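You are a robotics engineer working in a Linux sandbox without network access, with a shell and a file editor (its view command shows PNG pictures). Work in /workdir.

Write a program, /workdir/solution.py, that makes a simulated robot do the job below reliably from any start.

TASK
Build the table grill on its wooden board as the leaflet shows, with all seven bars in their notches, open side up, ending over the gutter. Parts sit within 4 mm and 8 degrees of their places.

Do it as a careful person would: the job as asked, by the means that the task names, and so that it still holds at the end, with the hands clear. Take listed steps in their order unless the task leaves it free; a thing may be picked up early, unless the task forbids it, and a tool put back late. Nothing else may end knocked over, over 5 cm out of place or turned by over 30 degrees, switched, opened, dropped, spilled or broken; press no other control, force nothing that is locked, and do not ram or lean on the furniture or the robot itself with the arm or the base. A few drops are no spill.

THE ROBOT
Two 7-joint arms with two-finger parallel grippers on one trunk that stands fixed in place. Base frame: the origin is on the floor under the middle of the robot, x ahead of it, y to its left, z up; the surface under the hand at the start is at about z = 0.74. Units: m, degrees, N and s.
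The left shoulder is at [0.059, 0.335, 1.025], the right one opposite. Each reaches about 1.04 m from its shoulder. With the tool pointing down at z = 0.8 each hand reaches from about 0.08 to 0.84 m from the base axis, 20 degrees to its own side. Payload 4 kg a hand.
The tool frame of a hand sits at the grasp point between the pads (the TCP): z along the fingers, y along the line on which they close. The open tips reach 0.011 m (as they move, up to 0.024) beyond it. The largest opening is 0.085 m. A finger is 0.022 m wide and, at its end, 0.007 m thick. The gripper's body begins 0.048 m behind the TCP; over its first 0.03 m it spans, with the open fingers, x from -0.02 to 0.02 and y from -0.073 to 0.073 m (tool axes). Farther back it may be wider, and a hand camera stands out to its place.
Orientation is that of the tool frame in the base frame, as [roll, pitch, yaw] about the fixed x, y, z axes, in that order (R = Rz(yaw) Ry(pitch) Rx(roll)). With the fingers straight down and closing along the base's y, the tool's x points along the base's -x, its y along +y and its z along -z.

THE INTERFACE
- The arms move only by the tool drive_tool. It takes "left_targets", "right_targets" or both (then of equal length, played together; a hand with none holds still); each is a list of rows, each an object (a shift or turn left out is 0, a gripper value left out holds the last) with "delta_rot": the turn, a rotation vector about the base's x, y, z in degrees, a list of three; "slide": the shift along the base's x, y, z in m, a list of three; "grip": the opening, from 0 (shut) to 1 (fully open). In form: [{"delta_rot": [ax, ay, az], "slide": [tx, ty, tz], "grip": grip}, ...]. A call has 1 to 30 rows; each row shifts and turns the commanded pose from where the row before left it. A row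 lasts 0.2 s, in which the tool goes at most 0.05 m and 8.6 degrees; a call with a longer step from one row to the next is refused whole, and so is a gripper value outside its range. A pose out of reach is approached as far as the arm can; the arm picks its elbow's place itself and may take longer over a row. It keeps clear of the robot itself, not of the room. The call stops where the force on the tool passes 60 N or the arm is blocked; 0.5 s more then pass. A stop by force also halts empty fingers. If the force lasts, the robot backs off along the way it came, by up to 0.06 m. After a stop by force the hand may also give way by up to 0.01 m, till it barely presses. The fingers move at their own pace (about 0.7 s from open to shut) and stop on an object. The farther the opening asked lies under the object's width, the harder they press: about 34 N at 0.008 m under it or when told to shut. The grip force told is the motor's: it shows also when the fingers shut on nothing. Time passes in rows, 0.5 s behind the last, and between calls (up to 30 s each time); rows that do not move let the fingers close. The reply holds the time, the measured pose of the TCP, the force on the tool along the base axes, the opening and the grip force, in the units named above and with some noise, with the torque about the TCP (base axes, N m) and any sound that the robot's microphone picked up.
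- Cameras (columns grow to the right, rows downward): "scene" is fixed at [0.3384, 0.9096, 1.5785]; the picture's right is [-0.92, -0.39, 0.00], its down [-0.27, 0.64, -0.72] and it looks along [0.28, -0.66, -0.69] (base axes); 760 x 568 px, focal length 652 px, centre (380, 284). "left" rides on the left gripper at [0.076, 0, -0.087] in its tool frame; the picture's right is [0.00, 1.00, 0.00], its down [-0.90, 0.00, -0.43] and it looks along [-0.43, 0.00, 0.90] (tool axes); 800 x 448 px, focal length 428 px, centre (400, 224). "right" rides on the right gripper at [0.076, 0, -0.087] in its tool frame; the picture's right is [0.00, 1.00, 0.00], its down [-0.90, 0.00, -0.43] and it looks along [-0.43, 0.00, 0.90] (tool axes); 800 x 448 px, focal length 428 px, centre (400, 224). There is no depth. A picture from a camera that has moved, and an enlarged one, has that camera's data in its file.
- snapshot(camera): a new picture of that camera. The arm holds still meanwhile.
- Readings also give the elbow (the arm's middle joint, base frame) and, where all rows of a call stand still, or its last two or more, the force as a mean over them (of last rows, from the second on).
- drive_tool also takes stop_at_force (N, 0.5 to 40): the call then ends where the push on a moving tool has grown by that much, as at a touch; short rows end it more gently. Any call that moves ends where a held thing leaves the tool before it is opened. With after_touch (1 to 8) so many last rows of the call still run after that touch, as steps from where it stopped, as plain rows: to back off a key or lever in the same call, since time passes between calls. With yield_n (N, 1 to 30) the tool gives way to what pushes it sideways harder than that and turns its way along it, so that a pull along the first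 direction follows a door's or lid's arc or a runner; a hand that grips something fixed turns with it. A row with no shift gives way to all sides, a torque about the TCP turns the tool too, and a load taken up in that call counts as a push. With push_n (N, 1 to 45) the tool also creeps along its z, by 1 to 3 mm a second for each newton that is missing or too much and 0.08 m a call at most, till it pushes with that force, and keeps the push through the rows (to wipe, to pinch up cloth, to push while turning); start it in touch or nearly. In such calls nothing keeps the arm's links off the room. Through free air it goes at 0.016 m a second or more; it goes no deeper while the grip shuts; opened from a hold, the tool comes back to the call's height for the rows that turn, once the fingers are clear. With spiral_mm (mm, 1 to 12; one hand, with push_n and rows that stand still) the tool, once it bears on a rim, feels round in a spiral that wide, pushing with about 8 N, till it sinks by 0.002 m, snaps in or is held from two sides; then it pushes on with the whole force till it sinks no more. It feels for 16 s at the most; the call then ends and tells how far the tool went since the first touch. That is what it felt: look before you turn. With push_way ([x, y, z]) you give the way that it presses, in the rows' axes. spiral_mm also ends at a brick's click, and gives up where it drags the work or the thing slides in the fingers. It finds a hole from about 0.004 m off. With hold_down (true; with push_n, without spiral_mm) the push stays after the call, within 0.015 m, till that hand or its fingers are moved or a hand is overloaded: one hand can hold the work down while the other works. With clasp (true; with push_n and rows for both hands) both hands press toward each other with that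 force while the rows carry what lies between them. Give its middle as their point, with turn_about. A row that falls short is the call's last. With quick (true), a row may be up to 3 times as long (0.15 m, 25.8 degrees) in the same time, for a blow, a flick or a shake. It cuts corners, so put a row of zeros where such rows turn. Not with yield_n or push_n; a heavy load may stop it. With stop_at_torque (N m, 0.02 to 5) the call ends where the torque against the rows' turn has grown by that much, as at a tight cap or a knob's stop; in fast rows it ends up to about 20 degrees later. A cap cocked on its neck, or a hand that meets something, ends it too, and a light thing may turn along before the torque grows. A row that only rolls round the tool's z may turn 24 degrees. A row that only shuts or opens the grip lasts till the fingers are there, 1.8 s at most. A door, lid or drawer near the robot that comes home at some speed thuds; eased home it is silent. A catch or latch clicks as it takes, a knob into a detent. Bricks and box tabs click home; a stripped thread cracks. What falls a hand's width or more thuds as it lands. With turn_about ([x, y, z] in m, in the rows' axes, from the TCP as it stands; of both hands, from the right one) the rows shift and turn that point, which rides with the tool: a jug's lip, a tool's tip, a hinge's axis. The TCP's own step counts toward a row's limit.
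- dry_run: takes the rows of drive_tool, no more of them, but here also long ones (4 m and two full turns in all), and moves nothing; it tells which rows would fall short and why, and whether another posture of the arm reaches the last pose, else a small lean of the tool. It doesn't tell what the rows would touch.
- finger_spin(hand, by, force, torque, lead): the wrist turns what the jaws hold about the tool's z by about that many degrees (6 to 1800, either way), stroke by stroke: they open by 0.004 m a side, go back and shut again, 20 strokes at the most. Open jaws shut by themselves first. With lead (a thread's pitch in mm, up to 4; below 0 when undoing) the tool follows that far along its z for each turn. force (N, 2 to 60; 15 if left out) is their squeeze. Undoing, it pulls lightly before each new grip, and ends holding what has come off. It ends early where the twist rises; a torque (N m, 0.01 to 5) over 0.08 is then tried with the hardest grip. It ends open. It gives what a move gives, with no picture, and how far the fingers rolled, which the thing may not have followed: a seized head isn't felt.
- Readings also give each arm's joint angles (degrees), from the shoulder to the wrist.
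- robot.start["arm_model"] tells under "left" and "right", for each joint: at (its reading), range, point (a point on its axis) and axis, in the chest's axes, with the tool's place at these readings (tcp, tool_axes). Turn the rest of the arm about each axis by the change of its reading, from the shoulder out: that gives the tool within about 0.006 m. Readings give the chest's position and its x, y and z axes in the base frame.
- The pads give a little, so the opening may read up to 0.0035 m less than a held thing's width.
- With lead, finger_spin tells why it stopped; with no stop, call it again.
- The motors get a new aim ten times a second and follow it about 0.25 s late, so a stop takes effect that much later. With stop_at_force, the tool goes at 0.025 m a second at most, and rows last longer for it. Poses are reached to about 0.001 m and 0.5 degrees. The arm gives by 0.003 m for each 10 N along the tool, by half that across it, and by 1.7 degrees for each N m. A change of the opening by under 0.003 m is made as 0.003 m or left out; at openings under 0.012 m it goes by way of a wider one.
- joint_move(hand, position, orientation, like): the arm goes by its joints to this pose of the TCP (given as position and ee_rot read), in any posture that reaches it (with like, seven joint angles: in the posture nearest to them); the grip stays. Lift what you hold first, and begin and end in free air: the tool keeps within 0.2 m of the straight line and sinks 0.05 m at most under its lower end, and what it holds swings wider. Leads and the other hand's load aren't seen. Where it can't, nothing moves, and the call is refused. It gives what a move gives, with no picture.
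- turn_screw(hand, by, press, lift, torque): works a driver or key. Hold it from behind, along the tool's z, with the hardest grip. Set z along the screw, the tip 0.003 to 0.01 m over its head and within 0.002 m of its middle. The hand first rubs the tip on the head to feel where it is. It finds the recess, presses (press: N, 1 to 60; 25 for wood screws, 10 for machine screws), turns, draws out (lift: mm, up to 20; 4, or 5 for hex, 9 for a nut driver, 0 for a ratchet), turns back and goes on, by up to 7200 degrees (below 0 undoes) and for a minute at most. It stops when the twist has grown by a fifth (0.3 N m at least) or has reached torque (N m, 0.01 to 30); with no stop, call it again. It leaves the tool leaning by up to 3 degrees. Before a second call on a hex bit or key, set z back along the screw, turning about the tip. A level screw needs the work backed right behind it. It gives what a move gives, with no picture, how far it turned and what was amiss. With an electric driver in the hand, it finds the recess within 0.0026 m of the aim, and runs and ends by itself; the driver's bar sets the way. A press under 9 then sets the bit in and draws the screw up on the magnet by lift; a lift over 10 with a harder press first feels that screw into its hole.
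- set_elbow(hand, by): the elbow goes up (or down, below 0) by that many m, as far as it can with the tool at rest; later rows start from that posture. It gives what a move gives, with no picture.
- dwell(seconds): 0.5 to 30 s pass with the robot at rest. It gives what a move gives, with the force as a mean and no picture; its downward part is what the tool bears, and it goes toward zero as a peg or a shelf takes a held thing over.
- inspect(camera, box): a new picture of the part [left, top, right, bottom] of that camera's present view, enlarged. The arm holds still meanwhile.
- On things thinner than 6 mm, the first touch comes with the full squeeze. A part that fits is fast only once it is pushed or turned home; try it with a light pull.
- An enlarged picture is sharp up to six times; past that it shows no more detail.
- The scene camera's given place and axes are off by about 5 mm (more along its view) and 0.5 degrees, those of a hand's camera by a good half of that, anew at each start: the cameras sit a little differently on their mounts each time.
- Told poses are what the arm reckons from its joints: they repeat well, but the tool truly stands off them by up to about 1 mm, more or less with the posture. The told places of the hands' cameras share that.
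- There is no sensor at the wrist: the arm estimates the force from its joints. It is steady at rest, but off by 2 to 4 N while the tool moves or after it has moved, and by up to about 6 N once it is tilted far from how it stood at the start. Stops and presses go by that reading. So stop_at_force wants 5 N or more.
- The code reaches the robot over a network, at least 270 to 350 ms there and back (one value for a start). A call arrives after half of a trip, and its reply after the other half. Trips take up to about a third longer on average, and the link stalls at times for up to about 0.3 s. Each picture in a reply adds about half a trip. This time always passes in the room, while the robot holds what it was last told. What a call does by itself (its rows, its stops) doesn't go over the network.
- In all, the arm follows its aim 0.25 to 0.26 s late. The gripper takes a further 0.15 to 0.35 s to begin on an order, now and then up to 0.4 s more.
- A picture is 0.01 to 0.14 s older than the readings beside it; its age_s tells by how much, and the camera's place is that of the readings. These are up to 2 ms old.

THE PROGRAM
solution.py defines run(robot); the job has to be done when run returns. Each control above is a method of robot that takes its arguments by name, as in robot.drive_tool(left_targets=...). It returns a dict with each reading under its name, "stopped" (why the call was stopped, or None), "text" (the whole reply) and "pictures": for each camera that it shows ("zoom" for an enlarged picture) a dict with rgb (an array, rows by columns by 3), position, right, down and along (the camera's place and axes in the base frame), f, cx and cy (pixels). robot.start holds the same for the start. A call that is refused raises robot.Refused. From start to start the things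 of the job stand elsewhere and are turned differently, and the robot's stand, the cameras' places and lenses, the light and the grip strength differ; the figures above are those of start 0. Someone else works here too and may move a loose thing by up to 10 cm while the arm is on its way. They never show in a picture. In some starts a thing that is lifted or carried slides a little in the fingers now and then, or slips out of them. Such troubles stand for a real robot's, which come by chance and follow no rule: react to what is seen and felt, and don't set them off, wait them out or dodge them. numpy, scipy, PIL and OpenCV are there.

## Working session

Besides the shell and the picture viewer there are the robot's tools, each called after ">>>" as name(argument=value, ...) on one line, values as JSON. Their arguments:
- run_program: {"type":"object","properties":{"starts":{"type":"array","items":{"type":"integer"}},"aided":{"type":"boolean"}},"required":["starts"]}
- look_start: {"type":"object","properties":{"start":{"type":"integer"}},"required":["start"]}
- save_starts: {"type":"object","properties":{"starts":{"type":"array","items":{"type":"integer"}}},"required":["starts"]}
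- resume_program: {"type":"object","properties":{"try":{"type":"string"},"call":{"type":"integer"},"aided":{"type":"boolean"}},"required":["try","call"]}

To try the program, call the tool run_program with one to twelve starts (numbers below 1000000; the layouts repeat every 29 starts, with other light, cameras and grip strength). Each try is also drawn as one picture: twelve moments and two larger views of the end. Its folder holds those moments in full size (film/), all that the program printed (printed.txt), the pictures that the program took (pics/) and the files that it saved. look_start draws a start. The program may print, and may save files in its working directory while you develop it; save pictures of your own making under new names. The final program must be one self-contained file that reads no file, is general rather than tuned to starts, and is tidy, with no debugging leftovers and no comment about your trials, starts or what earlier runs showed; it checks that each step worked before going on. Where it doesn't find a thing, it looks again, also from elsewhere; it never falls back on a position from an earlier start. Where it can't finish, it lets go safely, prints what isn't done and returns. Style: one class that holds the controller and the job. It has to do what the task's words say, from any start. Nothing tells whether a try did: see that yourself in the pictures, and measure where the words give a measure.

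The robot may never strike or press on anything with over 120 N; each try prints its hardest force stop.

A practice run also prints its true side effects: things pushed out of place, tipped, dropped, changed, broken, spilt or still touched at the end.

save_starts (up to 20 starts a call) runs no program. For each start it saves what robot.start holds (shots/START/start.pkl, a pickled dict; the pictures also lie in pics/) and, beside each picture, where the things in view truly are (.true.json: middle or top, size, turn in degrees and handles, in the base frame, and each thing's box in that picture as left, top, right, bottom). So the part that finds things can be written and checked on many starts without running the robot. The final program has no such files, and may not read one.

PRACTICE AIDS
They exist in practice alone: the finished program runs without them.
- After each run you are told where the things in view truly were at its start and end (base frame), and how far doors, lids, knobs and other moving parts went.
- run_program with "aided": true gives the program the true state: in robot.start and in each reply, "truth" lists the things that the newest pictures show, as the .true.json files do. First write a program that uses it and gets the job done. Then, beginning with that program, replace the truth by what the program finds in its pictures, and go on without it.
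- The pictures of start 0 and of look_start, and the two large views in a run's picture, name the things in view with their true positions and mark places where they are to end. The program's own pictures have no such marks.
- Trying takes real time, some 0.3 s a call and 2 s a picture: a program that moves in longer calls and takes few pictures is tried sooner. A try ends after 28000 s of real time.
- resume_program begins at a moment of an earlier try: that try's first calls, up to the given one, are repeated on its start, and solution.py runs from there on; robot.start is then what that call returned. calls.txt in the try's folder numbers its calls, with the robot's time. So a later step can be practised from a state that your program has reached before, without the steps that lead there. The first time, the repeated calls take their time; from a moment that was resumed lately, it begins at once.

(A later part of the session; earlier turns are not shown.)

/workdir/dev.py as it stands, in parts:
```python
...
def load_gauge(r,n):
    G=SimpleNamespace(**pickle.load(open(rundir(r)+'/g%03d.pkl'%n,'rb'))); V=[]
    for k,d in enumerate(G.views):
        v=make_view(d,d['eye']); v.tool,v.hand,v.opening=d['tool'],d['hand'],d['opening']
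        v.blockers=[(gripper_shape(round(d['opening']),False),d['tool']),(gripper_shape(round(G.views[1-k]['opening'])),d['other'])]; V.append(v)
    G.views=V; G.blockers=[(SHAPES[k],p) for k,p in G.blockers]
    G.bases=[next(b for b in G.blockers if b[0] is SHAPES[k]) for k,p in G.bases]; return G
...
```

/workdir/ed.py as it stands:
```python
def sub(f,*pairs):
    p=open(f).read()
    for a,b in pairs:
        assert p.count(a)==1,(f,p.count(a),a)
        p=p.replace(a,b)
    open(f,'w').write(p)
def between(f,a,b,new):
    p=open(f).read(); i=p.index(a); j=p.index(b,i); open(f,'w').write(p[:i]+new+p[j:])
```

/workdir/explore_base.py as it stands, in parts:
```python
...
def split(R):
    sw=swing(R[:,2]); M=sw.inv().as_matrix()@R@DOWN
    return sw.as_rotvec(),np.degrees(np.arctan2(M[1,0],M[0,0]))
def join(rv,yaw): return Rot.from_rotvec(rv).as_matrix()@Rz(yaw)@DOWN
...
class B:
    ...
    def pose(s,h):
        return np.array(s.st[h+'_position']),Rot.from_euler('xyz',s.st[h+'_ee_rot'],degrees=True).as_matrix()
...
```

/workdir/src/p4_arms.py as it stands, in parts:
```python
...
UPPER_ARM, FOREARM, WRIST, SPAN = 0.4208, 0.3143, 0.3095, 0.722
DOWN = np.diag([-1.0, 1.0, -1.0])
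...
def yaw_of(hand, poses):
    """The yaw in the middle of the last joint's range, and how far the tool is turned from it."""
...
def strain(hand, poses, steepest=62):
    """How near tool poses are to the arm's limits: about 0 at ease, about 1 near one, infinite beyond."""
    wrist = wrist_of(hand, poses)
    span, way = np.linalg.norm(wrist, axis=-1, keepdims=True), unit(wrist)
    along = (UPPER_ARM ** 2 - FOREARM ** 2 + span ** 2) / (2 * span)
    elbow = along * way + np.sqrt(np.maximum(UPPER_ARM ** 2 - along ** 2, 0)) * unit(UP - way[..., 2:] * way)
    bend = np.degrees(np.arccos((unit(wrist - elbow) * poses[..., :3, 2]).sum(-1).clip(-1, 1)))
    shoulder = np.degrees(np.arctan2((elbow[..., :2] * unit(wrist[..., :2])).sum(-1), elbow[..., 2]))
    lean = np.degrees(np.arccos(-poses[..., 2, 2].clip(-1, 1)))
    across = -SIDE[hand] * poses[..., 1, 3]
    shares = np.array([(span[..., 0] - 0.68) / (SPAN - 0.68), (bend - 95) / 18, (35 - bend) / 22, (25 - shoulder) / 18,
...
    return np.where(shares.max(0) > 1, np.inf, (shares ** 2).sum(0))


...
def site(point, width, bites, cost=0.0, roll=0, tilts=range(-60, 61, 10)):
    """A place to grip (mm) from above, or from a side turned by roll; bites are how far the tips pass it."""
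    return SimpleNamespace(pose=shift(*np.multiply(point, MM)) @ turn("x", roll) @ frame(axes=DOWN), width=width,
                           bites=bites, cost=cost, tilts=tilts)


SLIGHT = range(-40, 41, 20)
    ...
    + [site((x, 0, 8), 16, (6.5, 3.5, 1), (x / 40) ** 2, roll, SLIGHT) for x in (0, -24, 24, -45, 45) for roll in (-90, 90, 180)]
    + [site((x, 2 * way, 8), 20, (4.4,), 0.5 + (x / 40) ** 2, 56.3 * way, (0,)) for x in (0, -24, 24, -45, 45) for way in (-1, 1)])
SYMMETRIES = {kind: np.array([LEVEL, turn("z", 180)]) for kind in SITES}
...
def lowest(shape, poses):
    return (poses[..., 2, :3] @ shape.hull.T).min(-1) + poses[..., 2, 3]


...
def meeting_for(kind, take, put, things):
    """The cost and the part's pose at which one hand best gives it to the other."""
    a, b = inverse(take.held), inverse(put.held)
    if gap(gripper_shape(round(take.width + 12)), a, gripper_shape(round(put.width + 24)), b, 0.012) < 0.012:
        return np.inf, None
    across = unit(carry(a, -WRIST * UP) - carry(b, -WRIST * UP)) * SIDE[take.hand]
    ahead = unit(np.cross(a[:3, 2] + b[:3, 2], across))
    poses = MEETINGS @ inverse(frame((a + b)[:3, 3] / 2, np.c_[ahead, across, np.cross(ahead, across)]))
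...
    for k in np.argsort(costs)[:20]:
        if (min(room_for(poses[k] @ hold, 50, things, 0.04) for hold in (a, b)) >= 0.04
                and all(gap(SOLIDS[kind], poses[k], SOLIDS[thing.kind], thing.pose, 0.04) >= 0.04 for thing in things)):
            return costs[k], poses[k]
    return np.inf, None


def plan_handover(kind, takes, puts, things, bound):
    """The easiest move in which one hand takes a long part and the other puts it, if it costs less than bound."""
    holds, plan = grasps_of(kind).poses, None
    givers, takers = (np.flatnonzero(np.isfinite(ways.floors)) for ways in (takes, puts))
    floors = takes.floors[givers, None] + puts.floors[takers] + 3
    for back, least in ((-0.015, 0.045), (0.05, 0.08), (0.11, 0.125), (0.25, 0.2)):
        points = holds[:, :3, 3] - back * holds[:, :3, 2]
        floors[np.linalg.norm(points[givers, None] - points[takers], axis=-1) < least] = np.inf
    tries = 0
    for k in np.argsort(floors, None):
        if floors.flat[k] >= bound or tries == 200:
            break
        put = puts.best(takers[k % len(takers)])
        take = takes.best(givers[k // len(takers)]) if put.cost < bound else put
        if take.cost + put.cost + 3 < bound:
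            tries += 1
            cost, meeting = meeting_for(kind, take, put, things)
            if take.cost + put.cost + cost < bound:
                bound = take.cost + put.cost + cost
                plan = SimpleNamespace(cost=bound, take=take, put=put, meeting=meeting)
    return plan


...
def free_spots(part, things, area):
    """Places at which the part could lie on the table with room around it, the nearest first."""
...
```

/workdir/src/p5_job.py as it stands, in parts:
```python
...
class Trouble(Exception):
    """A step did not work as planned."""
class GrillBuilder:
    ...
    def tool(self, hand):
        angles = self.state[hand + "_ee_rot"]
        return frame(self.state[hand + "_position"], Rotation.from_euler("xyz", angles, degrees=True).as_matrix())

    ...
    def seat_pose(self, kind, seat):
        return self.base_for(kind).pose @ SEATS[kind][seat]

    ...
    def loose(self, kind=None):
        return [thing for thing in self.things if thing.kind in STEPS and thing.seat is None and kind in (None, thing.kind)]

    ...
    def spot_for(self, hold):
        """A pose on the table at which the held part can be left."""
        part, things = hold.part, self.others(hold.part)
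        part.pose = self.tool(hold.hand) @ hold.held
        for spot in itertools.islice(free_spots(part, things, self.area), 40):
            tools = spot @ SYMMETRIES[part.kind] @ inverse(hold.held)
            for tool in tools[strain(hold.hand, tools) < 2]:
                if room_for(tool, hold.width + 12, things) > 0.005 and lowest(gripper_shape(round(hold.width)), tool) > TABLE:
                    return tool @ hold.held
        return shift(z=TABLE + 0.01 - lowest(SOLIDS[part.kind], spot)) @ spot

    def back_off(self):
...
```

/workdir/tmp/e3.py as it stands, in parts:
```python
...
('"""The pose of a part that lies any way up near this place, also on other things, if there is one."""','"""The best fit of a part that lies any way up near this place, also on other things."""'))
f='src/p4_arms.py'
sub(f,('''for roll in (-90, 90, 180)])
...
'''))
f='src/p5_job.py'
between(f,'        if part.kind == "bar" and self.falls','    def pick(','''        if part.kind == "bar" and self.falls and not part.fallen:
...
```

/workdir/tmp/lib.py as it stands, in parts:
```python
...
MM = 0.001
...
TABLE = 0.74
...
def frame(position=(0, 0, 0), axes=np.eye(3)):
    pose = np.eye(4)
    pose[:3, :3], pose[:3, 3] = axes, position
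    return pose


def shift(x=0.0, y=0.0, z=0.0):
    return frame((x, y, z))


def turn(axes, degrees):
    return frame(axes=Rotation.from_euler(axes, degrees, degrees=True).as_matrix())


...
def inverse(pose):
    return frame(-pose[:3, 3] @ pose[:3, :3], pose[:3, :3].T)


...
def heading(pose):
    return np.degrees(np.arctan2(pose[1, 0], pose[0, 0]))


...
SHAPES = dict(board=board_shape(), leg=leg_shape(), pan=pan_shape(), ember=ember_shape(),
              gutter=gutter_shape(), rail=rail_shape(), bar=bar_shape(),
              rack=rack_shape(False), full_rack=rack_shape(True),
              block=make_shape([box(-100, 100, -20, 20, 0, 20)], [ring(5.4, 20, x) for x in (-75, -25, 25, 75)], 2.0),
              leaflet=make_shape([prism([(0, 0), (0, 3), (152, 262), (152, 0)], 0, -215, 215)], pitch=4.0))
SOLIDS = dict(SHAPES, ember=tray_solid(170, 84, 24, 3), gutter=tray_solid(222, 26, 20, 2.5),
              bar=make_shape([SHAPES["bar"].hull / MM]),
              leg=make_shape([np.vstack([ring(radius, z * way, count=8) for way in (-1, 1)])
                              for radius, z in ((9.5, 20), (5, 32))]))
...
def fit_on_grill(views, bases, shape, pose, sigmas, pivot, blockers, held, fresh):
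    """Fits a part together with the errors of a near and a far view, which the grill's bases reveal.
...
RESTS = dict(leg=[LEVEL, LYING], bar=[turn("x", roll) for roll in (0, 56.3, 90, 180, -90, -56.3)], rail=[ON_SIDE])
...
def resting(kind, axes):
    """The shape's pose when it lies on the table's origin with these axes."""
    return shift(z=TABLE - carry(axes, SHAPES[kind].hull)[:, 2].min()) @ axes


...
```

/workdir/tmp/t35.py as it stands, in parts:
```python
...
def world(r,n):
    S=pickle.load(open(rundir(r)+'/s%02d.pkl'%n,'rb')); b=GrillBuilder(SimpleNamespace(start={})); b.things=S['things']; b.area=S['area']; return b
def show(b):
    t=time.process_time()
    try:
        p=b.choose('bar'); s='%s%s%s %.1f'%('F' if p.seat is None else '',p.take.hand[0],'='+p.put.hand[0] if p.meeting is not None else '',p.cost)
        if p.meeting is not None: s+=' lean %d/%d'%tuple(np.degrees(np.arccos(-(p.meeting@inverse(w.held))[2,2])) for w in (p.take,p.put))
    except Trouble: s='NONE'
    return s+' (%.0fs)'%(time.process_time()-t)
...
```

>>> run_program(starts=[58,60,63,65], aided=true)

```text
start 58: the program ran to its end; ended at 221 s after 73 calls; force stops 0; side effects: asado bar3 is still touched; picture: runs/020_start58/film.png
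truly, at the start (base frame, m): wooden grill board middle [0.639, 0.139, 0.752], turned 109.0 degrees; steel grill leg middle [0.431, 0.265, 0.772], turned 55.0 degrees; steel grill leg middle [0.478, 0.282, 0.772], turned 113.0 degrees; steel grill leg middle [0.442, -0.177, 0.772], turned 3.0 degrees; steel grill leg middle [0.423, 0.077, 0.772], turned 170.0 degrees; black fire pan middle [0.707, 0.467, 0.78], turned 162.0 degrees; brown ember pan middle [0.496, 0.46, 0.752], turned -87.0 degrees; brass grease gutter middle [0.806, -0.043, 0.75], turned -88.0 degrees; notched rail middle [0.692, -0.192, 0.765], turned -87.0 degrees; notched rail middle [0.74, -0.19, 0.765], turned -87.0 degrees; steel channel bar middle [0.547, -0.138, 0.748], turned 69.0 degrees; steel channel bar middle [0.405, -0.031, 0.748], turned 179.0 degrees; steel channel bar middle [0.548, -0.058, 0.748], turned -93.0 degrees; steel channel bar middle [0.555, -0.202, 0.748], turned -89.0 degrees; steel channel bar middle [0.502, -0.246, 0.748], turned -83.0 degrees; steel channel bar middle [0.534, -0.301, 0.748], turned -89.0 degrees
truly, at the end (base frame, m): wooden grill board middle [0.639, 0.139, 0.752], turned 109.0 degrees; steel grill leg middle [0.431, 0.265, 0.772], turned 55.0 degrees; steel grill leg middle [0.478, 0.282, 0.772], turned 113.0 degrees; steel grill leg middle [0.442, -0.177, 0.772], turned 3.0 degrees; steel grill leg middle [0.423, 0.077, 0.772], turned 170.0 degrees; black fire pan middle [0.707, 0.467, 0.78], turned 162.0 degrees; brown ember pan middle [0.496, 0.46, 0.752], turned -87.0 degrees; brass grease gutter middle [0.806, -0.043, 0.75], turned -88.0 degrees; notched rail middle [0.692, -0.192, 0.765], turned -87.0 degrees; notched rail middle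 [0.74, -0.19, 0.765], turned -87.0 degrees; steel channel bar middle [0.547, -0.138, 0.748], turned 69.0 degrees; steel channel bar middle [0.405, -0.031, 0.748], turned 179.0 degrees; steel channel bar middle [0.502, 0.614, 1.087], turned -105.0 degrees; steel channel bar middle [0.555, -0.202, 0.748], turned -89.0 degrees; steel channel bar middle [0.502, -0.246, 0.748], turned -83.0 degrees; steel channel bar middle [0.534, -0.301, 0.748], turned -89.0 degrees
132 goal 3 ok roll 180
191 TROUBLE travel the right hand does not get to its place
221 TROUBLE drive stopped in row 14 (left hand): the arm was blocked (hand on something outside); the commanded pose is now the 
Traceback (most recent call last):
  File "solution.py", line 1664, in receive
    self.travel(hand, part.pose @ inverse(put.held) @ shift(z=-0.08), max(put.width + 24, 45))
    ~~~~~~~~~~~^^^^^^^^^^^^^^^^^^^^^^^^^^^^^^^^^^^^^^^^^^^^^^^^^^^^^^^^^^^^^^^^^^^^^^^^^^^^^^^
  File "solution.py", line 1857, in g
    try: r = f(self, *a, **k)
             ~^^^^^^^^^^^^^^^
  File "solution.py", line 1265, in travel
    raise Trouble(f"the {hand} hand does not get to its place")
<run_path>.Trouble: the right hand does not get to its place

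During handling of the above exception, another exception occurred:

Traceback (most recent call last):
  File "solution.py", line 1261, in travel
    self.drive({hand: self.route(hand, goal, opening, hold)}, opening)
    ~~~~~~~~~~^^^^^^^^^^^^^^^^^^^^^^^^^^^^^^^^^^^^^^^^^^^^^^^^^^^^^^^^
  File "solution.py", line 1857, in g
    try: r = f(self, *a, **k)
             ~^^^^^^^^^^^^^^^
  File "solution.py", line 1198, in drive
    raise Trouble(self.state["stopped"])
<run_path>.Trouble: stopped in row 14 (left hand): the arm was blocked (hand on something outside); the commanded pose is now the measured one
end 220.7 seated 0

start 60: the program ran to its end; ended at 461 s after 176 calls; force stops 0; side effects: none; picture: runs/020_start60/film.png
truly, at the start (base frame, m): wooden grill board middle [0.59, -0.013, 0.752], turned -89.0 degrees; steel grill leg middle [0.425, -0.094, 0.772], turned 2.0 degrees; steel grill leg middle [0.65, -0.211, 0.772], turned 77.0 degrees; steel grill leg middle [0.461, -0.13, 0.772], turned 48.0 degrees; steel grill leg middle [0.413, -0.205, 0.772], turned -27.0 degrees; black fire pan middle [0.672, 0.393, 0.78], turned 90.0 degrees; brown ember pan middle [0.481, 0.423, 0.752], turned -87.0 degrees; brass grease gutter middle [0.737, -0.013, 0.75], turned -88.0 degrees; notched rail middle [0.709, -0.345, 0.765], turned -83.0 degrees; notched rail middle [0.757, -0.339, 0.765], turned -83.0 degrees; steel channel bar middle [0.534, -0.175, 0.748], turned -89.0 degrees; steel channel bar middle [0.53, -0.225, 0.748], turned -91.0 degrees; steel channel bar middle [0.517, -0.267, 0.748], turned -94.0 degrees; steel channel bar middle [0.51, -0.314, 0.748], turned -90.0 degrees; steel channel bar middle [0.522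, -0.36, 0.748], turned -89.0 degrees; steel channel bar middle [0.536, -0.412, 0.748], turned -85.0 degrees
truly, at the end (base frame, m): wooden grill board middle [0.59, -0.013, 0.752], turned -89.0 degrees; steel grill leg middle [0.65, -0.211, 0.772], turned 77.0 degrees; black fire pan middle [0.672, 0.393, 0.78], turned 90.0 degrees; brown ember pan middle [0.481, 0.423, 0.752], turned -87.0 degrees; brass grease gutter middle [0.737, -0.013, 0.75], turned -88.0 degrees; notched rail middle [0.709, -0.345, 0.765], turned -83.0 degrees; notched rail middle [0.757, -0.339, 0.765], turned -83.0 degrees; steel channel bar middle [0.632, 0.181, 0.748], turned 90.0 degrees; steel channel bar middle [0.53, -0.225, 0.748], turned -91.0 degrees; steel channel bar middle [0.517, -0.267, 0.748], turned -94.0 degrees; steel channel bar middle [0.51, -0.314, 0.748], turned -90.0 degrees; steel channel bar middle [0.522, -0.36, 0.748], turned -89.0 degrees; steel channel bar middle [0.542, -0.421, 0.748], turned -90.0 degrees; steel channel bar middle [0.561, -0.481, 0.748], turned 90.0 degrees; pine rail rest middle [0.733, -0.342, 0.75], turned -83.0 degrees
135 goal 3 ok roll 179
225 goal 0 ok roll 0
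259 goal 1 FAILED no plan roll 0
309 goal 0 ok roll 0
334 goal 5 FAILED no plan roll 1
385 goal 0 ok roll 0
411 goal 2 FAILED no plan roll 0
460 goal 0 ok roll 0
end 460.5 seated 0

start 63: the program ran to its end; ended at 351 s after 139 calls; force stops 0; side effects: none; picture: runs/020_start63/film.png
truly, at the start (base frame, m): wooden grill board middle [0.625, 0.047, 0.752], turned -85.0 degrees; steel grill leg middle [0.423, 0.064, 0.772], turned -11.0 degrees; steel grill leg middle [0.503, 0.107, 0.749], turned -143.0 degrees; steel grill leg middle [0.649, -0.139, 0.772], turned -27.0 degrees; steel grill leg middle [0.645, 0.249, 0.772], turned 82.0 degrees; black fire pan middle [0.715, 0.446, 0.78], turned 122.0 degrees; brown ember pan middle [0.465, 0.345, 0.752], turned -91.0 degrees; brass grease gutter middle [0.798, 0.065, 0.75], turned -73.0 degrees; notched rail middle [0.74, -0.29, 0.765], turned -85.0 degrees; notched rail middle [0.788, -0.286, 0.765], turned -85.0 degrees; steel channel bar middle [0.521, -0.141, 0.748], turned -94.0 degrees; steel channel bar middle [0.623, -0.497, 0.748], turned -117.0 degrees; steel channel bar middle [0.555, -0.188, 0.748], turned -89.0 degrees; steel channel bar middle [0.606, -0.245, 0.748], turned 90.0 degrees; steel channel bar middle [0.596, -0.306, 0.748], turned -86.0 degrees; steel channel bar middle [0.52, -0.348, 0.748], turned -92.0 degrees
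truly, at the end (base frame, m): wooden grill board middle [0.625, 0.047, 0.752], turned -85.0 degrees; steel grill leg middle [0.423, 0.064, 0.772], turned -11.0 degrees; steel grill leg middle [0.503, 0.107, 0.749], turned -143.0 degrees; steel grill leg middle [0.649, -0.139, 0.772], turned -27.0 degrees; steel grill leg middle [0.645, 0.249, 0.772], turned 82.0 degrees; black fire pan middle [0.715, 0.446, 0.78], turned 122.0 degrees; brown ember pan middle [0.465, 0.345, 0.752], turned -91.0 degrees; brass grease gutter middle [0.798, 0.065, 0.75], turned -73.0 degrees; notched rail middle [0.74, -0.29, 0.765], turned -85.0 degrees; steel channel bar middle [0.521, -0.141, 0.748], turned -94.0 degrees; steel channel bar middle [0.623, -0.497, 0.748], turned -117.0 degrees; steel channel bar middle [0.555, -0.188, 0.748], turned -89.0 degrees; steel channel bar middle [0.591, -0.24, 0.748], turned 90.0 degrees; steel channel bar middle [0.601, -0.3, 0.748], turned -90.0 degrees; steel channel bar middle [0.521, -0.52, 0.748], turned -135.0 degrees; steel channel bar middle [0.54, -0.4, 0.748], turned -90.0 degrees
solution.py:1863: UserWarning: Gimbal lock detected. Setting third angle to zero since it is not possible to uniquely determine all angles.
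  if after: after(self, r, *a, **k)
68 goal 5 FAILED no plan roll 0
123 goal 0 ok roll 0
147 goal 2 FAILED no plan roll 0
198 goal 0 ok roll 1
222 goal 3 FAILED no plan roll 0
276 goal 0 ok roll -0
302 goal 1 FAILED no plan roll 1
350 goal 0 ok roll -0
end 350.5 seated 0

start 65: the program ran to its end; ended at 673 s after 264 calls; force stops 0; side effects: none; picture: runs/020_start65/film.png
truly, at the start (base frame, m): wooden grill board middle [0.596, 0.154, 0.752], turned -89.0 degrees; steel grill leg middle [0.52, 0.341, 0.772], turned -72.0 degrees; steel grill leg middle [0.412, 0.183, 0.772], turned -103.0 degrees; steel grill leg middle [0.624, -0.094, 0.772], turned -104.0 degrees; steel grill leg middle [0.576, -0.093, 0.772], turned 158.0 degrees; black fire pan middle [0.676, 0.498, 0.78], turned 9.0 degrees; brown ember pan middle [0.48, 0.46, 0.752], turned -90.0 degrees; brass grease gutter middle [0.793, 0.205, 0.75], turned -90.0 degrees; notched rail middle [0.687, -0.159, 0.765], turned -90.0 degrees; notched rail middle [0.735, -0.158, 0.765], turned -90.0 degrees; steel channel bar middle [0.552, -0.036, 0.748], turned -92.0 degrees; steel channel bar middle [0.688, -0.393, 0.748], turned 39.0 degrees; steel channel bar middle [0.827, -0.143, 0.748], turned -158.0 degrees; steel channel bar middle [0.572, -0.148, 0.748], turned 76.0 degrees; steel channel bar middle [0.534, -0.205, 0.748], turned -91.0 degrees; steel channel bar middle [0.564, -0.26, 0.748], turned -98.0 degrees
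truly, at the end (base frame, m): wooden grill board middle [0.596, 0.154, 0.752], turned -89.0 degrees; steel grill leg middle [0.412, 0.183, 0.772], turned -103.0 degrees; steel grill leg middle [0.624, -0.094, 0.772], turned -104.0 degrees; steel grill leg middle [0.576, -0.093, 0.772], turned 158.0 degrees; black fire pan middle [0.676, 0.498, 0.78], turned 9.0 degrees; brown ember pan middle [0.48, 0.46, 0.752], turned -90.0 degrees; brass grease gutter middle [0.793, 0.205, 0.75], turned -90.0 degrees; notched rail middle [0.687, -0.159, 0.765], turned -90.0 degrees; notched rail middle [0.735, -0.158, 0.765], turned -90.0 degrees; steel channel bar middle [0.56, -0.04, 0.748], turned 90.0 degrees; steel channel bar middle [0.688, -0.393, 0.748], turned 39.0 degrees; steel channel bar middle [0.827, -0.143, 0.748], turned -158.0 degrees; steel channel bar middle [0.482, -0.16, 0.748], turned -30.0 degrees; steel channel bar middle [0.43, -0.059, 0.748], turned 180.0 degrees; steel channel bar middle [0.56, -0.261, 0.748], turned -30.0 degrees; steel channel bar middle [0.496, -0.41, 0.748], turned -149.0 degrees
141 goal 1 ok roll -56
228 goal 0 ok roll 0
316 goal 5 ok roll 57
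409 goal 0 ok roll 0
494 goal 2 ok roll -90
597 goal 0 ok roll -0
622 goal 3 FAILED no plan roll 0
672 goal 0 ok roll 0
end 672.2 seated 0
```

```bash
cd /workdir; ./lg 020 58 132 230 300 | grep -v "held \[" | cut -c1-290 | head -40; grep -h -A9 "HAND_OVER" runs/020_start60/log.txt runs/020_start58/log.txt | grep " q \[" | sed 's/  */ /g; s/err ([^)]*)//; s/F \[[^]]*\]//' | cut -c1-130
```

```text
 147.7 drive l [515.3 31.2 947|-179.7 -25.4 -80] n5 err (-0.2 -0.2 -0.1|0.1 -0.3 0.1) w 85.2 F [ 0.1 -0.9 -2.3] 
 150.3 drive l [520.9 -17.4 837.3|179.6 -20 -89.8] n4 err (0 -1.2 -0.7|-0.1 0.5 -0.1) w 45.1 F [ 1. -0.6 -3.6] 
 150.3 fit#4 bar q 0.74 w 0.62 (-0.3 -0.4 -0.6|0.5 -0.1 -0.1) [520.5 0.1 755.7|179.8 -0.6 90] TRUE(0 -0 0 h-2)
 152.7 drive l [521.1 -16.9 837|179.7 -20 -89.7] w 36.4 F [ 1.4 0.6 -1.2] 
 155 drive l [519.9 -17.1 806.9|-179.5 -19.3 -90.1] n6 err (-0.6 -0.3 -0.3|0.1 -0.3 0.1) w 36.4 F [-0.4 -1.8 -2.6] 10 
 157.7 drive l [520.8 -16.8 767.4|-179.9 -19.6 -90.4] n8 err (0.3 0 0.2|-0.2 0.1 -0.4) w 36.4 F [-1. -1.7 -2.9] 10 
 159.1 drive l [520.9 -16.8 767.6|-179.8 -19.7 -90.4] w 16.1 F [-1.1 -1.7 -3.7] 
 161 drive l [521.3 -16.5 797.4|-179.8 -19.7 -90.5] n4 err (0.4 0.3 -0.2|0 0 -0.1) w 16.1 F [ 0.8 -0.4 -3.4] 
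 161 HAND_OVER
 167.2 drive l [459 18.2 938|-179.7 71.1 60.1] n25 err (-1.2 0.5 0.3|-0.3 0.3 -0.2) w 16.1 F [ 0.4 -5. -4.5] q [ 11 54 8 85 -64 96 -35] 
 172.6 drive r [422.1 -112.2 1022.4|-131.4 -61.7 7.9] n22 err (22.8 -27.5 24.1|4.5 21.9 -5.3) w 45.1 F [ 0.5 -1.8 -1.5] q [ -39 24 -37 145 -109 53 148] SHORT:clock: 172.6
 173.9 drive r [421.6 -110.9 1021.8|-132.4 -62.5 8.8] n4 err (22.3 -26.2 23.5|4.2 21 -5.3) w 45.1 F [-0.3 -0.8 -0.7] SHORT:clock: 173.9
 173.9 UNWIND
 175.6 drive r [421.7 -110.9 1079.6|-132.4 -62.5 8.9] n3 err (0.1 0 -0.4|0 0 0.1) w 45.1 F [ 0.3 -2.8 0.4] 
 188.1 drive r [414.1 -116.5 1011.9|-161.3 -66.8 39.6] n15 err (14.8 -31.8 13.6|-5.6 11.8 -2.2) w 45.1 F [-0.1 -2.4 -2.5] q [ -60 37 -71 145 -123 28 176] SHORT:clock: 188.1
 190.6 drive r [414.4 -116.8 1011.9|-161.2 -66.9 39.5] w 45.1 F [-0.1 -2.3 -0.2] 
 190.6 TROUBLE in travel : the right hand does not get to its place
 192 drive r [414.4 -116.9 1011.9|-161.2 -66.9 39.5] w 59.2 F [-0.1 -2.2 -0.1] 
 194.7 drive r [381.2 -173 1037.9|-161.2 -66.9 39.6] n8 err (-0.5 0.1 0|0 0 0.1) w 59.2 F [ 0. -1.7 -1.1] 
 194.7 PARK
 194.7 UNWIND
 196.3 drive r [380.7 -173.1 1079.7|-161.3 -66.9 39.6] n3 err (-0.5 -0.1 -0.3|0 0 -0.1) w 59.2 F [-1.1 -1. -1. ] 
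 209.3 drive r [550.9 -272.7 1158.4|-163.6 26.4 -82.3] n14 err (1.2 -0.2 -0.7|0 0.1 0.2) w 85.2 F [-0.9 -0.9 -0.2] q [-15 16 -5 75 -29 81 -73] 
 209.3 BACK_OFF
 209.3 SET_DOWN
 220.7 TROUBLE in drive : stopped in row 14 (left hand): the arm was blocked (hand on something outside); the commanded pose is now the measured one
 220.7 Traceback (most recent call last):
 78.5 drive r [449.4 -26.4 936.9|179.8 -70.7 90.4] n22  w 16.1  q [-42 82 -82 116 26 18 64] 
 90.7 drive l [449.3 105.6 997.7|178.0 -79.4 -87.6] n27  w 45.2  q [-16 41 -7 116 -74 81 156] 
 172.4 drive l [439.0 19.6 938.9|180.0 -65.8 -60.3] n16  w 16.1  q [ 30 33 20 144 -129 71 169] 
 175.5 drive r [499.3 -87.2 1003.8|179.7 74.3 -60.7] n10  w 45.2  q [ -8 54 -13 74 -51 98 -49] 
 181.5 drive r [460.7 -23.4 980.3|178.0 78.1 -64.8] n9  w 40.3  8 q [ -5 54 -15 86 -57 87 -42] 
 71.8 drive r [450.2 -17.6 937.2|180.0 -76.1 90.1] n21  w 16.1  q [-42 88 -83 116 28 17 67] 
 84.1 drive l [448.9 96.9 990.4|176.2 -84.1 -86.1] n27  w 44.9  q [-23 47 -17 116 -73 76 159] 
 90.2 drive l [450.1 18.6 982.7|179.8 -84.4 -90.4] n9  w 40.0  8 q [-14 49 -20 117 -83 70 163] 
 167.2 drive l [459.0 18.2 938.0|-179.7 71.1 60.1] n25  w 16.1  q [ 11 54 8 85 -64 96 -35] 
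 172.6 drive r [422.1 -112.2 1022.4|-131.4 -61.7 7.9] n22  w 45.1  q [ -39 24 -37 145 -109 53 148] SHORT:clock: 172.6
```

```bash
cd /workdir && cat > tmp/e4.py <<'E'
from ed import *
f='src/p4_arms.py'
sub(f,('''    shares = np.array([(span[..., 0] - 0.68) / (SPAN - 0.68), (bend - 95) / 18, (35 - bend) / 22, (25 - shoulder) / 18,
                       lean / steepest, (np.abs(yaw_of(hand, poses)[1]) - 90) / 58, across / 0.2]).clip(0)''',
'''    shares = np.array([(span[..., 0] - 0.68) / (SPAN - 0.68), (0.35 - span[..., 0]) / 0.06, (bend - 95) / 18, (35 - bend) / 22,
                       (25 - shoulder) / 18, lean / steepest, (np.abs(yaw_of(hand, poses)[1]) - 90) / 58, across / 0.2]).clip(0)'''),
('''    costs = strain(take.hand, poses @ a, 95) + strain(put.hand, poses @ b, 95) + 3 * poses[:, 2, 3]
''','''    costs = 3 * poses[:, 2, 3] + sum(np.maximum(*(strain(hand, poses @ hold @ shift(z=back), 88) for back in (0, -0.08)))
                                     for hand, hold in ((take.hand, a), (put.hand, b)))
'''))
f='src/p5_job.py'
sub(f,('''        part.pose = self.tool(hold.hand) @ hold.held
        for spot in itertools.islice(free_spots(part, things, self.area), 40):''','''        part.pose = frame(self.tool(hold.hand)[:3, 3], DOWN) @ hold.held
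        for spot in itertools.islice(free_spots(part, things, self.area), 60):'''),
('''        return shift(z=TABLE + 0.01 - lowest(SOLIDS[part.kind], spot)) @ spot
''','''        raise Trouble(f"there is no room for the {part.kind}")
'''))
E
PYTHONPATH=. python3 tmp/e4.py && cat > tmp/t36.py <<'E'
from t35 import *
rng=np.random.default_rng(int(sys.argv[1]))
for a in sys.argv[2:]:
    b=world(a,1); bars=b.loose('bar')
    for kind in ('leg','pan','ember','gutter','rail'):
        for k,t in enumerate(b.loose(kind)): t.pose=b.seat_pose(kind,k); t.seat=k
    out=[]; T=b.things
    for trial in range(6):
        n=rng.integers(7); order=rng.permutation(7); k=rng.choice([1,2,3,3,4,5])
        keep=[(t.pose,) for t in bars]
        for s,i in enumerate(order[:n]): bars[i].pose=b.seat_pose('bar',s); bars[i].seat=s
        part=bars[order[n]]; part.pose=shift(*part.pose[:2,3])@turn('z',heading(part.pose))@resting('bar',RESTS['bar'][k]@shift(z=-.008))
        lo=b.loose; b.loose=lambda kind=None:[part]
        out.append('n%d r%d '%(n,k)+show(b)); b.loose=lo
        for t,(p,) in zip(bars,keep): t.pose,t.seat=p,None
    print(a[4:],' | '.join(out),flush=True)
E
(timeout 570 ./py tmp/t36.py 1 016_start29 016_start32 016_start34 016_start35 016_start36 016_start38 > tmp/o1.txt 2>&1 & timeout 570 ./py tmp/t36.py 2 018_start30 018_start33 018_start37 018_start39 018_start41 018_start43 > tmp/o2.txt 2>&1; wait); cat tmp/o1.txt tmp/o2.txt
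```

```text
Traceback (most recent call last):
  File "/workdir/tmp/t36.py", line 14, in <module>
    out.append('n%d r%d '%(n,k)+show(b)); b.loose=lo
                                ~~~~^^^
  File "/workdir/tmp/t35.py", line 7, in show
    p=b.choose('bar'); s='%s%s%s %.1f'%('F' if p.seat is None else '',p.take.hand[0],'='+p.put.hand[0] if p.meeting is not None else '',p.cost)
  File "/workdir/tmp/lib.py", line 1578, in choose
    parts = [part for part in parts if part.fallen and any(
                                       ^^^^^^^^^^^
AttributeError: 'types.SimpleNamespace' object has no attribute 'fallen'
start30 n5 r3 r=l 7.7 lean 77/84 (69s) | n4 r2 r=l 6.9 lean 30/59 (8s) | n1 r3 l=r 8.7 lean 75/84 (77s) | n4 r5 NONE (10s) | n4 r3 r=l 7.7 lean 77/84 (70s) | n3 r5 Fr 0.5 (4s)
start33 n1 r5 r=l 6.6 lean 39/21 (1s) | n1 r3 l=r 8.2 lean 77/84 (27s) | n3 r5 l=r 6.9 lean 26/30 (6s) | n1 r3 r=l 7.3 lean 77/84 (16s) | n0 r1 r=l 6.7 lean 39/21 (0s) | n3 r5 r=l 6.6 lean 39/21 (1s)
start37 n2 r1 r=l 5.6 lean 26/30 (1s) | n5 r2 r=l 6.3 lean 27/62 (2s) | n5 r3 r=l 7.2 lean 77/84 (13s) | n0 r3 r=l 5.8 lean 84/77 (1s) | n3 r3 r=l 7.0 lean 84/77 (2s) | n6 r2 r=l 6.4 lean 27/62 (6s)
start39 n3 r3 r=l 8.9 lean 77/84 (39s) | n0 r3 r=l 5.3 lean 84/77 (2s) | n6 r3 l=r 7.8 lean 75/84 (60s) | n5 r4 l=r 6.7 lean 43/46 (8s) | n3 r5 l=r 6.8 lean 26/32 (8s) | n3 r4 l=r 6.7 lean 27/62 (6s)
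start41 n4 r5 r=l 5.7 lean 26/30 (7s) | n6 r4 l=r 5.9 lean 44/45 (4s) | n6 r1 r=l 7.3 lean 39/21 (15s) | n4 r5 l=r 7.5 lean 39/21 (14s) | n5 r4 l=r 6.9 lean 61/36 (9s) | n6 r3 r=l 7.7 lean 77/84 (73s)
```

```bash
cd /workdir && cat > tmp/e5.py <<'E'
from ed import *
f='src/p4_arms.py'
sub(f,('''    + [site((x, 2 * way, 8), 20, (4.4,), 0.5 + (x / 40) ** 2, 56.3 * way, (0,)) for x in (0, -24, 24, -45, 45) for way in (-1, 1)])''',
'''    + [site((x, 2 * way, 8), 20, (4.4 - 0.18 * abs(tilt),), 0.5 + (x / 40) ** 2 + abs(tilt) / 30, 56.3 * way, (tilt,))
       for x in (0, -24, 24, -45, 45) for way in (-1, 1) for tilt in SLIGHT])'''),
('''    floors = takes.floors[givers, None] + puts.floors[takers] + 3
''','''    opposed = np.arccos((holds[givers, :3, 2] @ holds[takers, :3, 2].T).clip(-1, 1)) / np.pi
    floors = takes.floors[givers, None] + puts.floors[takers] + 3 + 2.5 * opposed ** 2
'''))
E
PYTHONPATH=. python3 tmp/e5.py; for s in 30 33 41 43; do sed -n '/CHECK_BARS/,$p' runs/018_start$s/log.txt | grep "fit#" | awk '{printf "%s %s/%s ", $2,$6,$8}'; echo; done
cat > tmp/t37.py <<'E'
from dev import *
for a in sys.argv[1:]:
    r,n=a.split(':'); G=load_gauge(r,int(n)); out=[]
    for d in (0,5,9,15,25,-15,-40):
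        s=fit_on_grill(G.views,G.bases,SHAPES[G.kind],G.pose@shift(x=d*MM),G.sigma,G.pivot,G.blockers,G.held,G.fresh)
        out.append('%d:%.0f %.2f/%.2f'%(d,(inverse(G.pose)@s.pose)[0,3]/MM,s.quality,s.weakest))
    print(a,G.kind,' | '.join(out),flush=True)
E
grep -h "gutter held" runs/018_start30/log.txt runs/018_start43/log.txt runs/018_start37/log.txt | awk '{printf "%s ", $2}'
```

```text
fit#81 0.84/0.71 fit#82 0.81/0.52 fit#83 0.82/0.51 fit#84 0.68/0.47 fit#85 0.70/0.44 fit#86 0.65/0.34 fit#87 0.71/0.60 
fit#108 0.83/0.75 fit#109 0.80/0.50 fit#110 0.73/0.55 fit#111 0.67/0.53 fit#112 0.75/0.51 fit#113 0.64/0.47 fit#114 0.67/0.43 
fit#98 0.86/0.76 fit#99 0.80/0.54 fit#100 0.84/0.64 fit#101 0.68/0.51 fit#102 0.77/0.39 fit#103 0.76/0.42 fit#104 0.69/0.55 
fit#98 0.85/0.78 fit#99 0.77/0.37 fit#100 0.77/0.39 fit#101 0.71/0.34 fit#102 0.67/0.37 fit#103 0.60/0.43 fit#104 0.69/0.53 
fit#32 fit#33 fit#34 fit#40 fit#41 fit#42 fit#33 fit#34 fit#35 
```

```bash
cd /workdir && (./py tmp/t37.py 018_start30:82 018_start30:86 018_start43:99 018_start43:101 018_start43:104 018_start30:32 > tmp/o1.txt 2>&1 & ./py tmp/t37.py 018_start43:40 018_start37:33 018_start43:85 018_start30:52 018_start30:57 018_start30:37 > tmp/o2.txt 2>&1; wait); cat tmp/o1.txt tmp/o2.txt
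```

```text
018_start30:82 bar 0:0 0.80/0.51 | 5:0 0.81/0.52 | 9:0 0.81/0.51 | 15:0 0.81/0.51 | 25:25 0.54/0.00 | -15:0 0.80/0.51 | -40:-28 0.45/0.00
018_start30:86 bar 0:1 0.65/0.34 | 5:1 0.65/0.34 | 9:1 0.65/0.34 | 15:10 0.60/0.16 | 25:11 0.62/0.14 | -15:0 0.65/0.34 | -40:-34 0.38/0.00
018_start43:99 bar 0:0 0.77/0.37 | 5:0 0.77/0.38 | 9:0 0.77/0.38 | 15:0 0.78/0.38 | 25:28 0.52/0.01 | -15:0 0.77/0.37 | -40:-28 0.47/0.04
018_start43:101 bar 0:0 0.71/0.34 | 5:0 0.71/0.34 | 9:0 0.71/0.35 | 15:10 0.66/0.09 | 25:8 0.64/0.00 | -15:0 0.70/0.34 | -40:-34 0.40/0.00
018_start43:104 bar 0:0 0.69/0.53 | 5:0 0.69/0.53 | 9:0 0.69/0.53 | 15:0 0.69/0.52 | 25:10 0.60/0.13 | -15:0 0.68/0.53 | -40:-28 0.45/0.24
018_start30:32 gutter 0:-0 0.78/0.71 | 5:4 0.75/0.71 | 9:8 0.62/0.42 | 15:11 0.78/0.73 | 25:25 0.70/0.49 | -15:-16 0.52/0.12 | -40:-40 0.38/0.04
018_start43:40 gutter 0:1 0.78/0.67 | 5:1 0.76/0.65 | 9:8 0.67/0.50 | 15:1 0.79/0.70 | 25:24 0.53/0.05 | -15:-15 0.60/0.42 | -40:-41 0.56/0.48
018_start37:33 gutter 0:-1 0.72/0.63 | 5:5 0.75/0.57 | 9:0 0.84/0.79 | 15:4 0.74/0.59 | 25:15 0.68/0.28 | -15:-0 0.79/0.71 | -40:-46 0.69/0.37
018_start43:85 bar 0:-0 0.59/0.52 | 5:4 0.49/0.03 | 9:9 0.48/0.00 | 15:15 0.46/0.00 | 25:25 0.43/0.00 | -15:-16 0.49/0.35 | -40:-40 0.39/0.00
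018_start30:52 bar 0:-1 0.85/0.80 | 5:-0 0.85/0.80 | 9:-1 0.85/0.80 | 15:-0 0.85/0.80 | 25:25 0.55/0.00 | -15:-1 0.85/0.80 | -40:-39 0.48/0.06
018_start30:57 bar 0:-1 0.67/0.60 | 5:4 0.54/0.16 | 9:9 0.51/0.15 | 15:14 0.47/0.14 | 25:25 0.41/0.12 | -15:-14 0.56/0.47 | -40:-41 0.36/0.11
018_start30:37 rail 0:0 0.29/0.18 | 5:4 0.25/0.13 | 9:11 0.18/0.07 | 15:16 0.16/0.05 | 25:27 0.15/0.03 | -15:-12 0.27/0.11 | -40:-38 0.26/0.04
```

```bash
cd /workdir && wc -l src/*.py && cat build.sh
```

```text
   74 src/p0_head.py
  214 src/p1_shapes.py
  241 src/p2_vision.py
  302 src/p3_find.py
  311 src/p4_arms.py
  655 src/p5_job.py
 1797 total
#!/bin/bash
# build.sh [final | extra.py]
cd /workdir
if [ "$1" = final ]; then cat src/p*.py > solution.py; else cat src/p*.py tmp/debug.py $1 > solution.py; fi
python3 -m py_compile solution.py && wc -l solution.py
```

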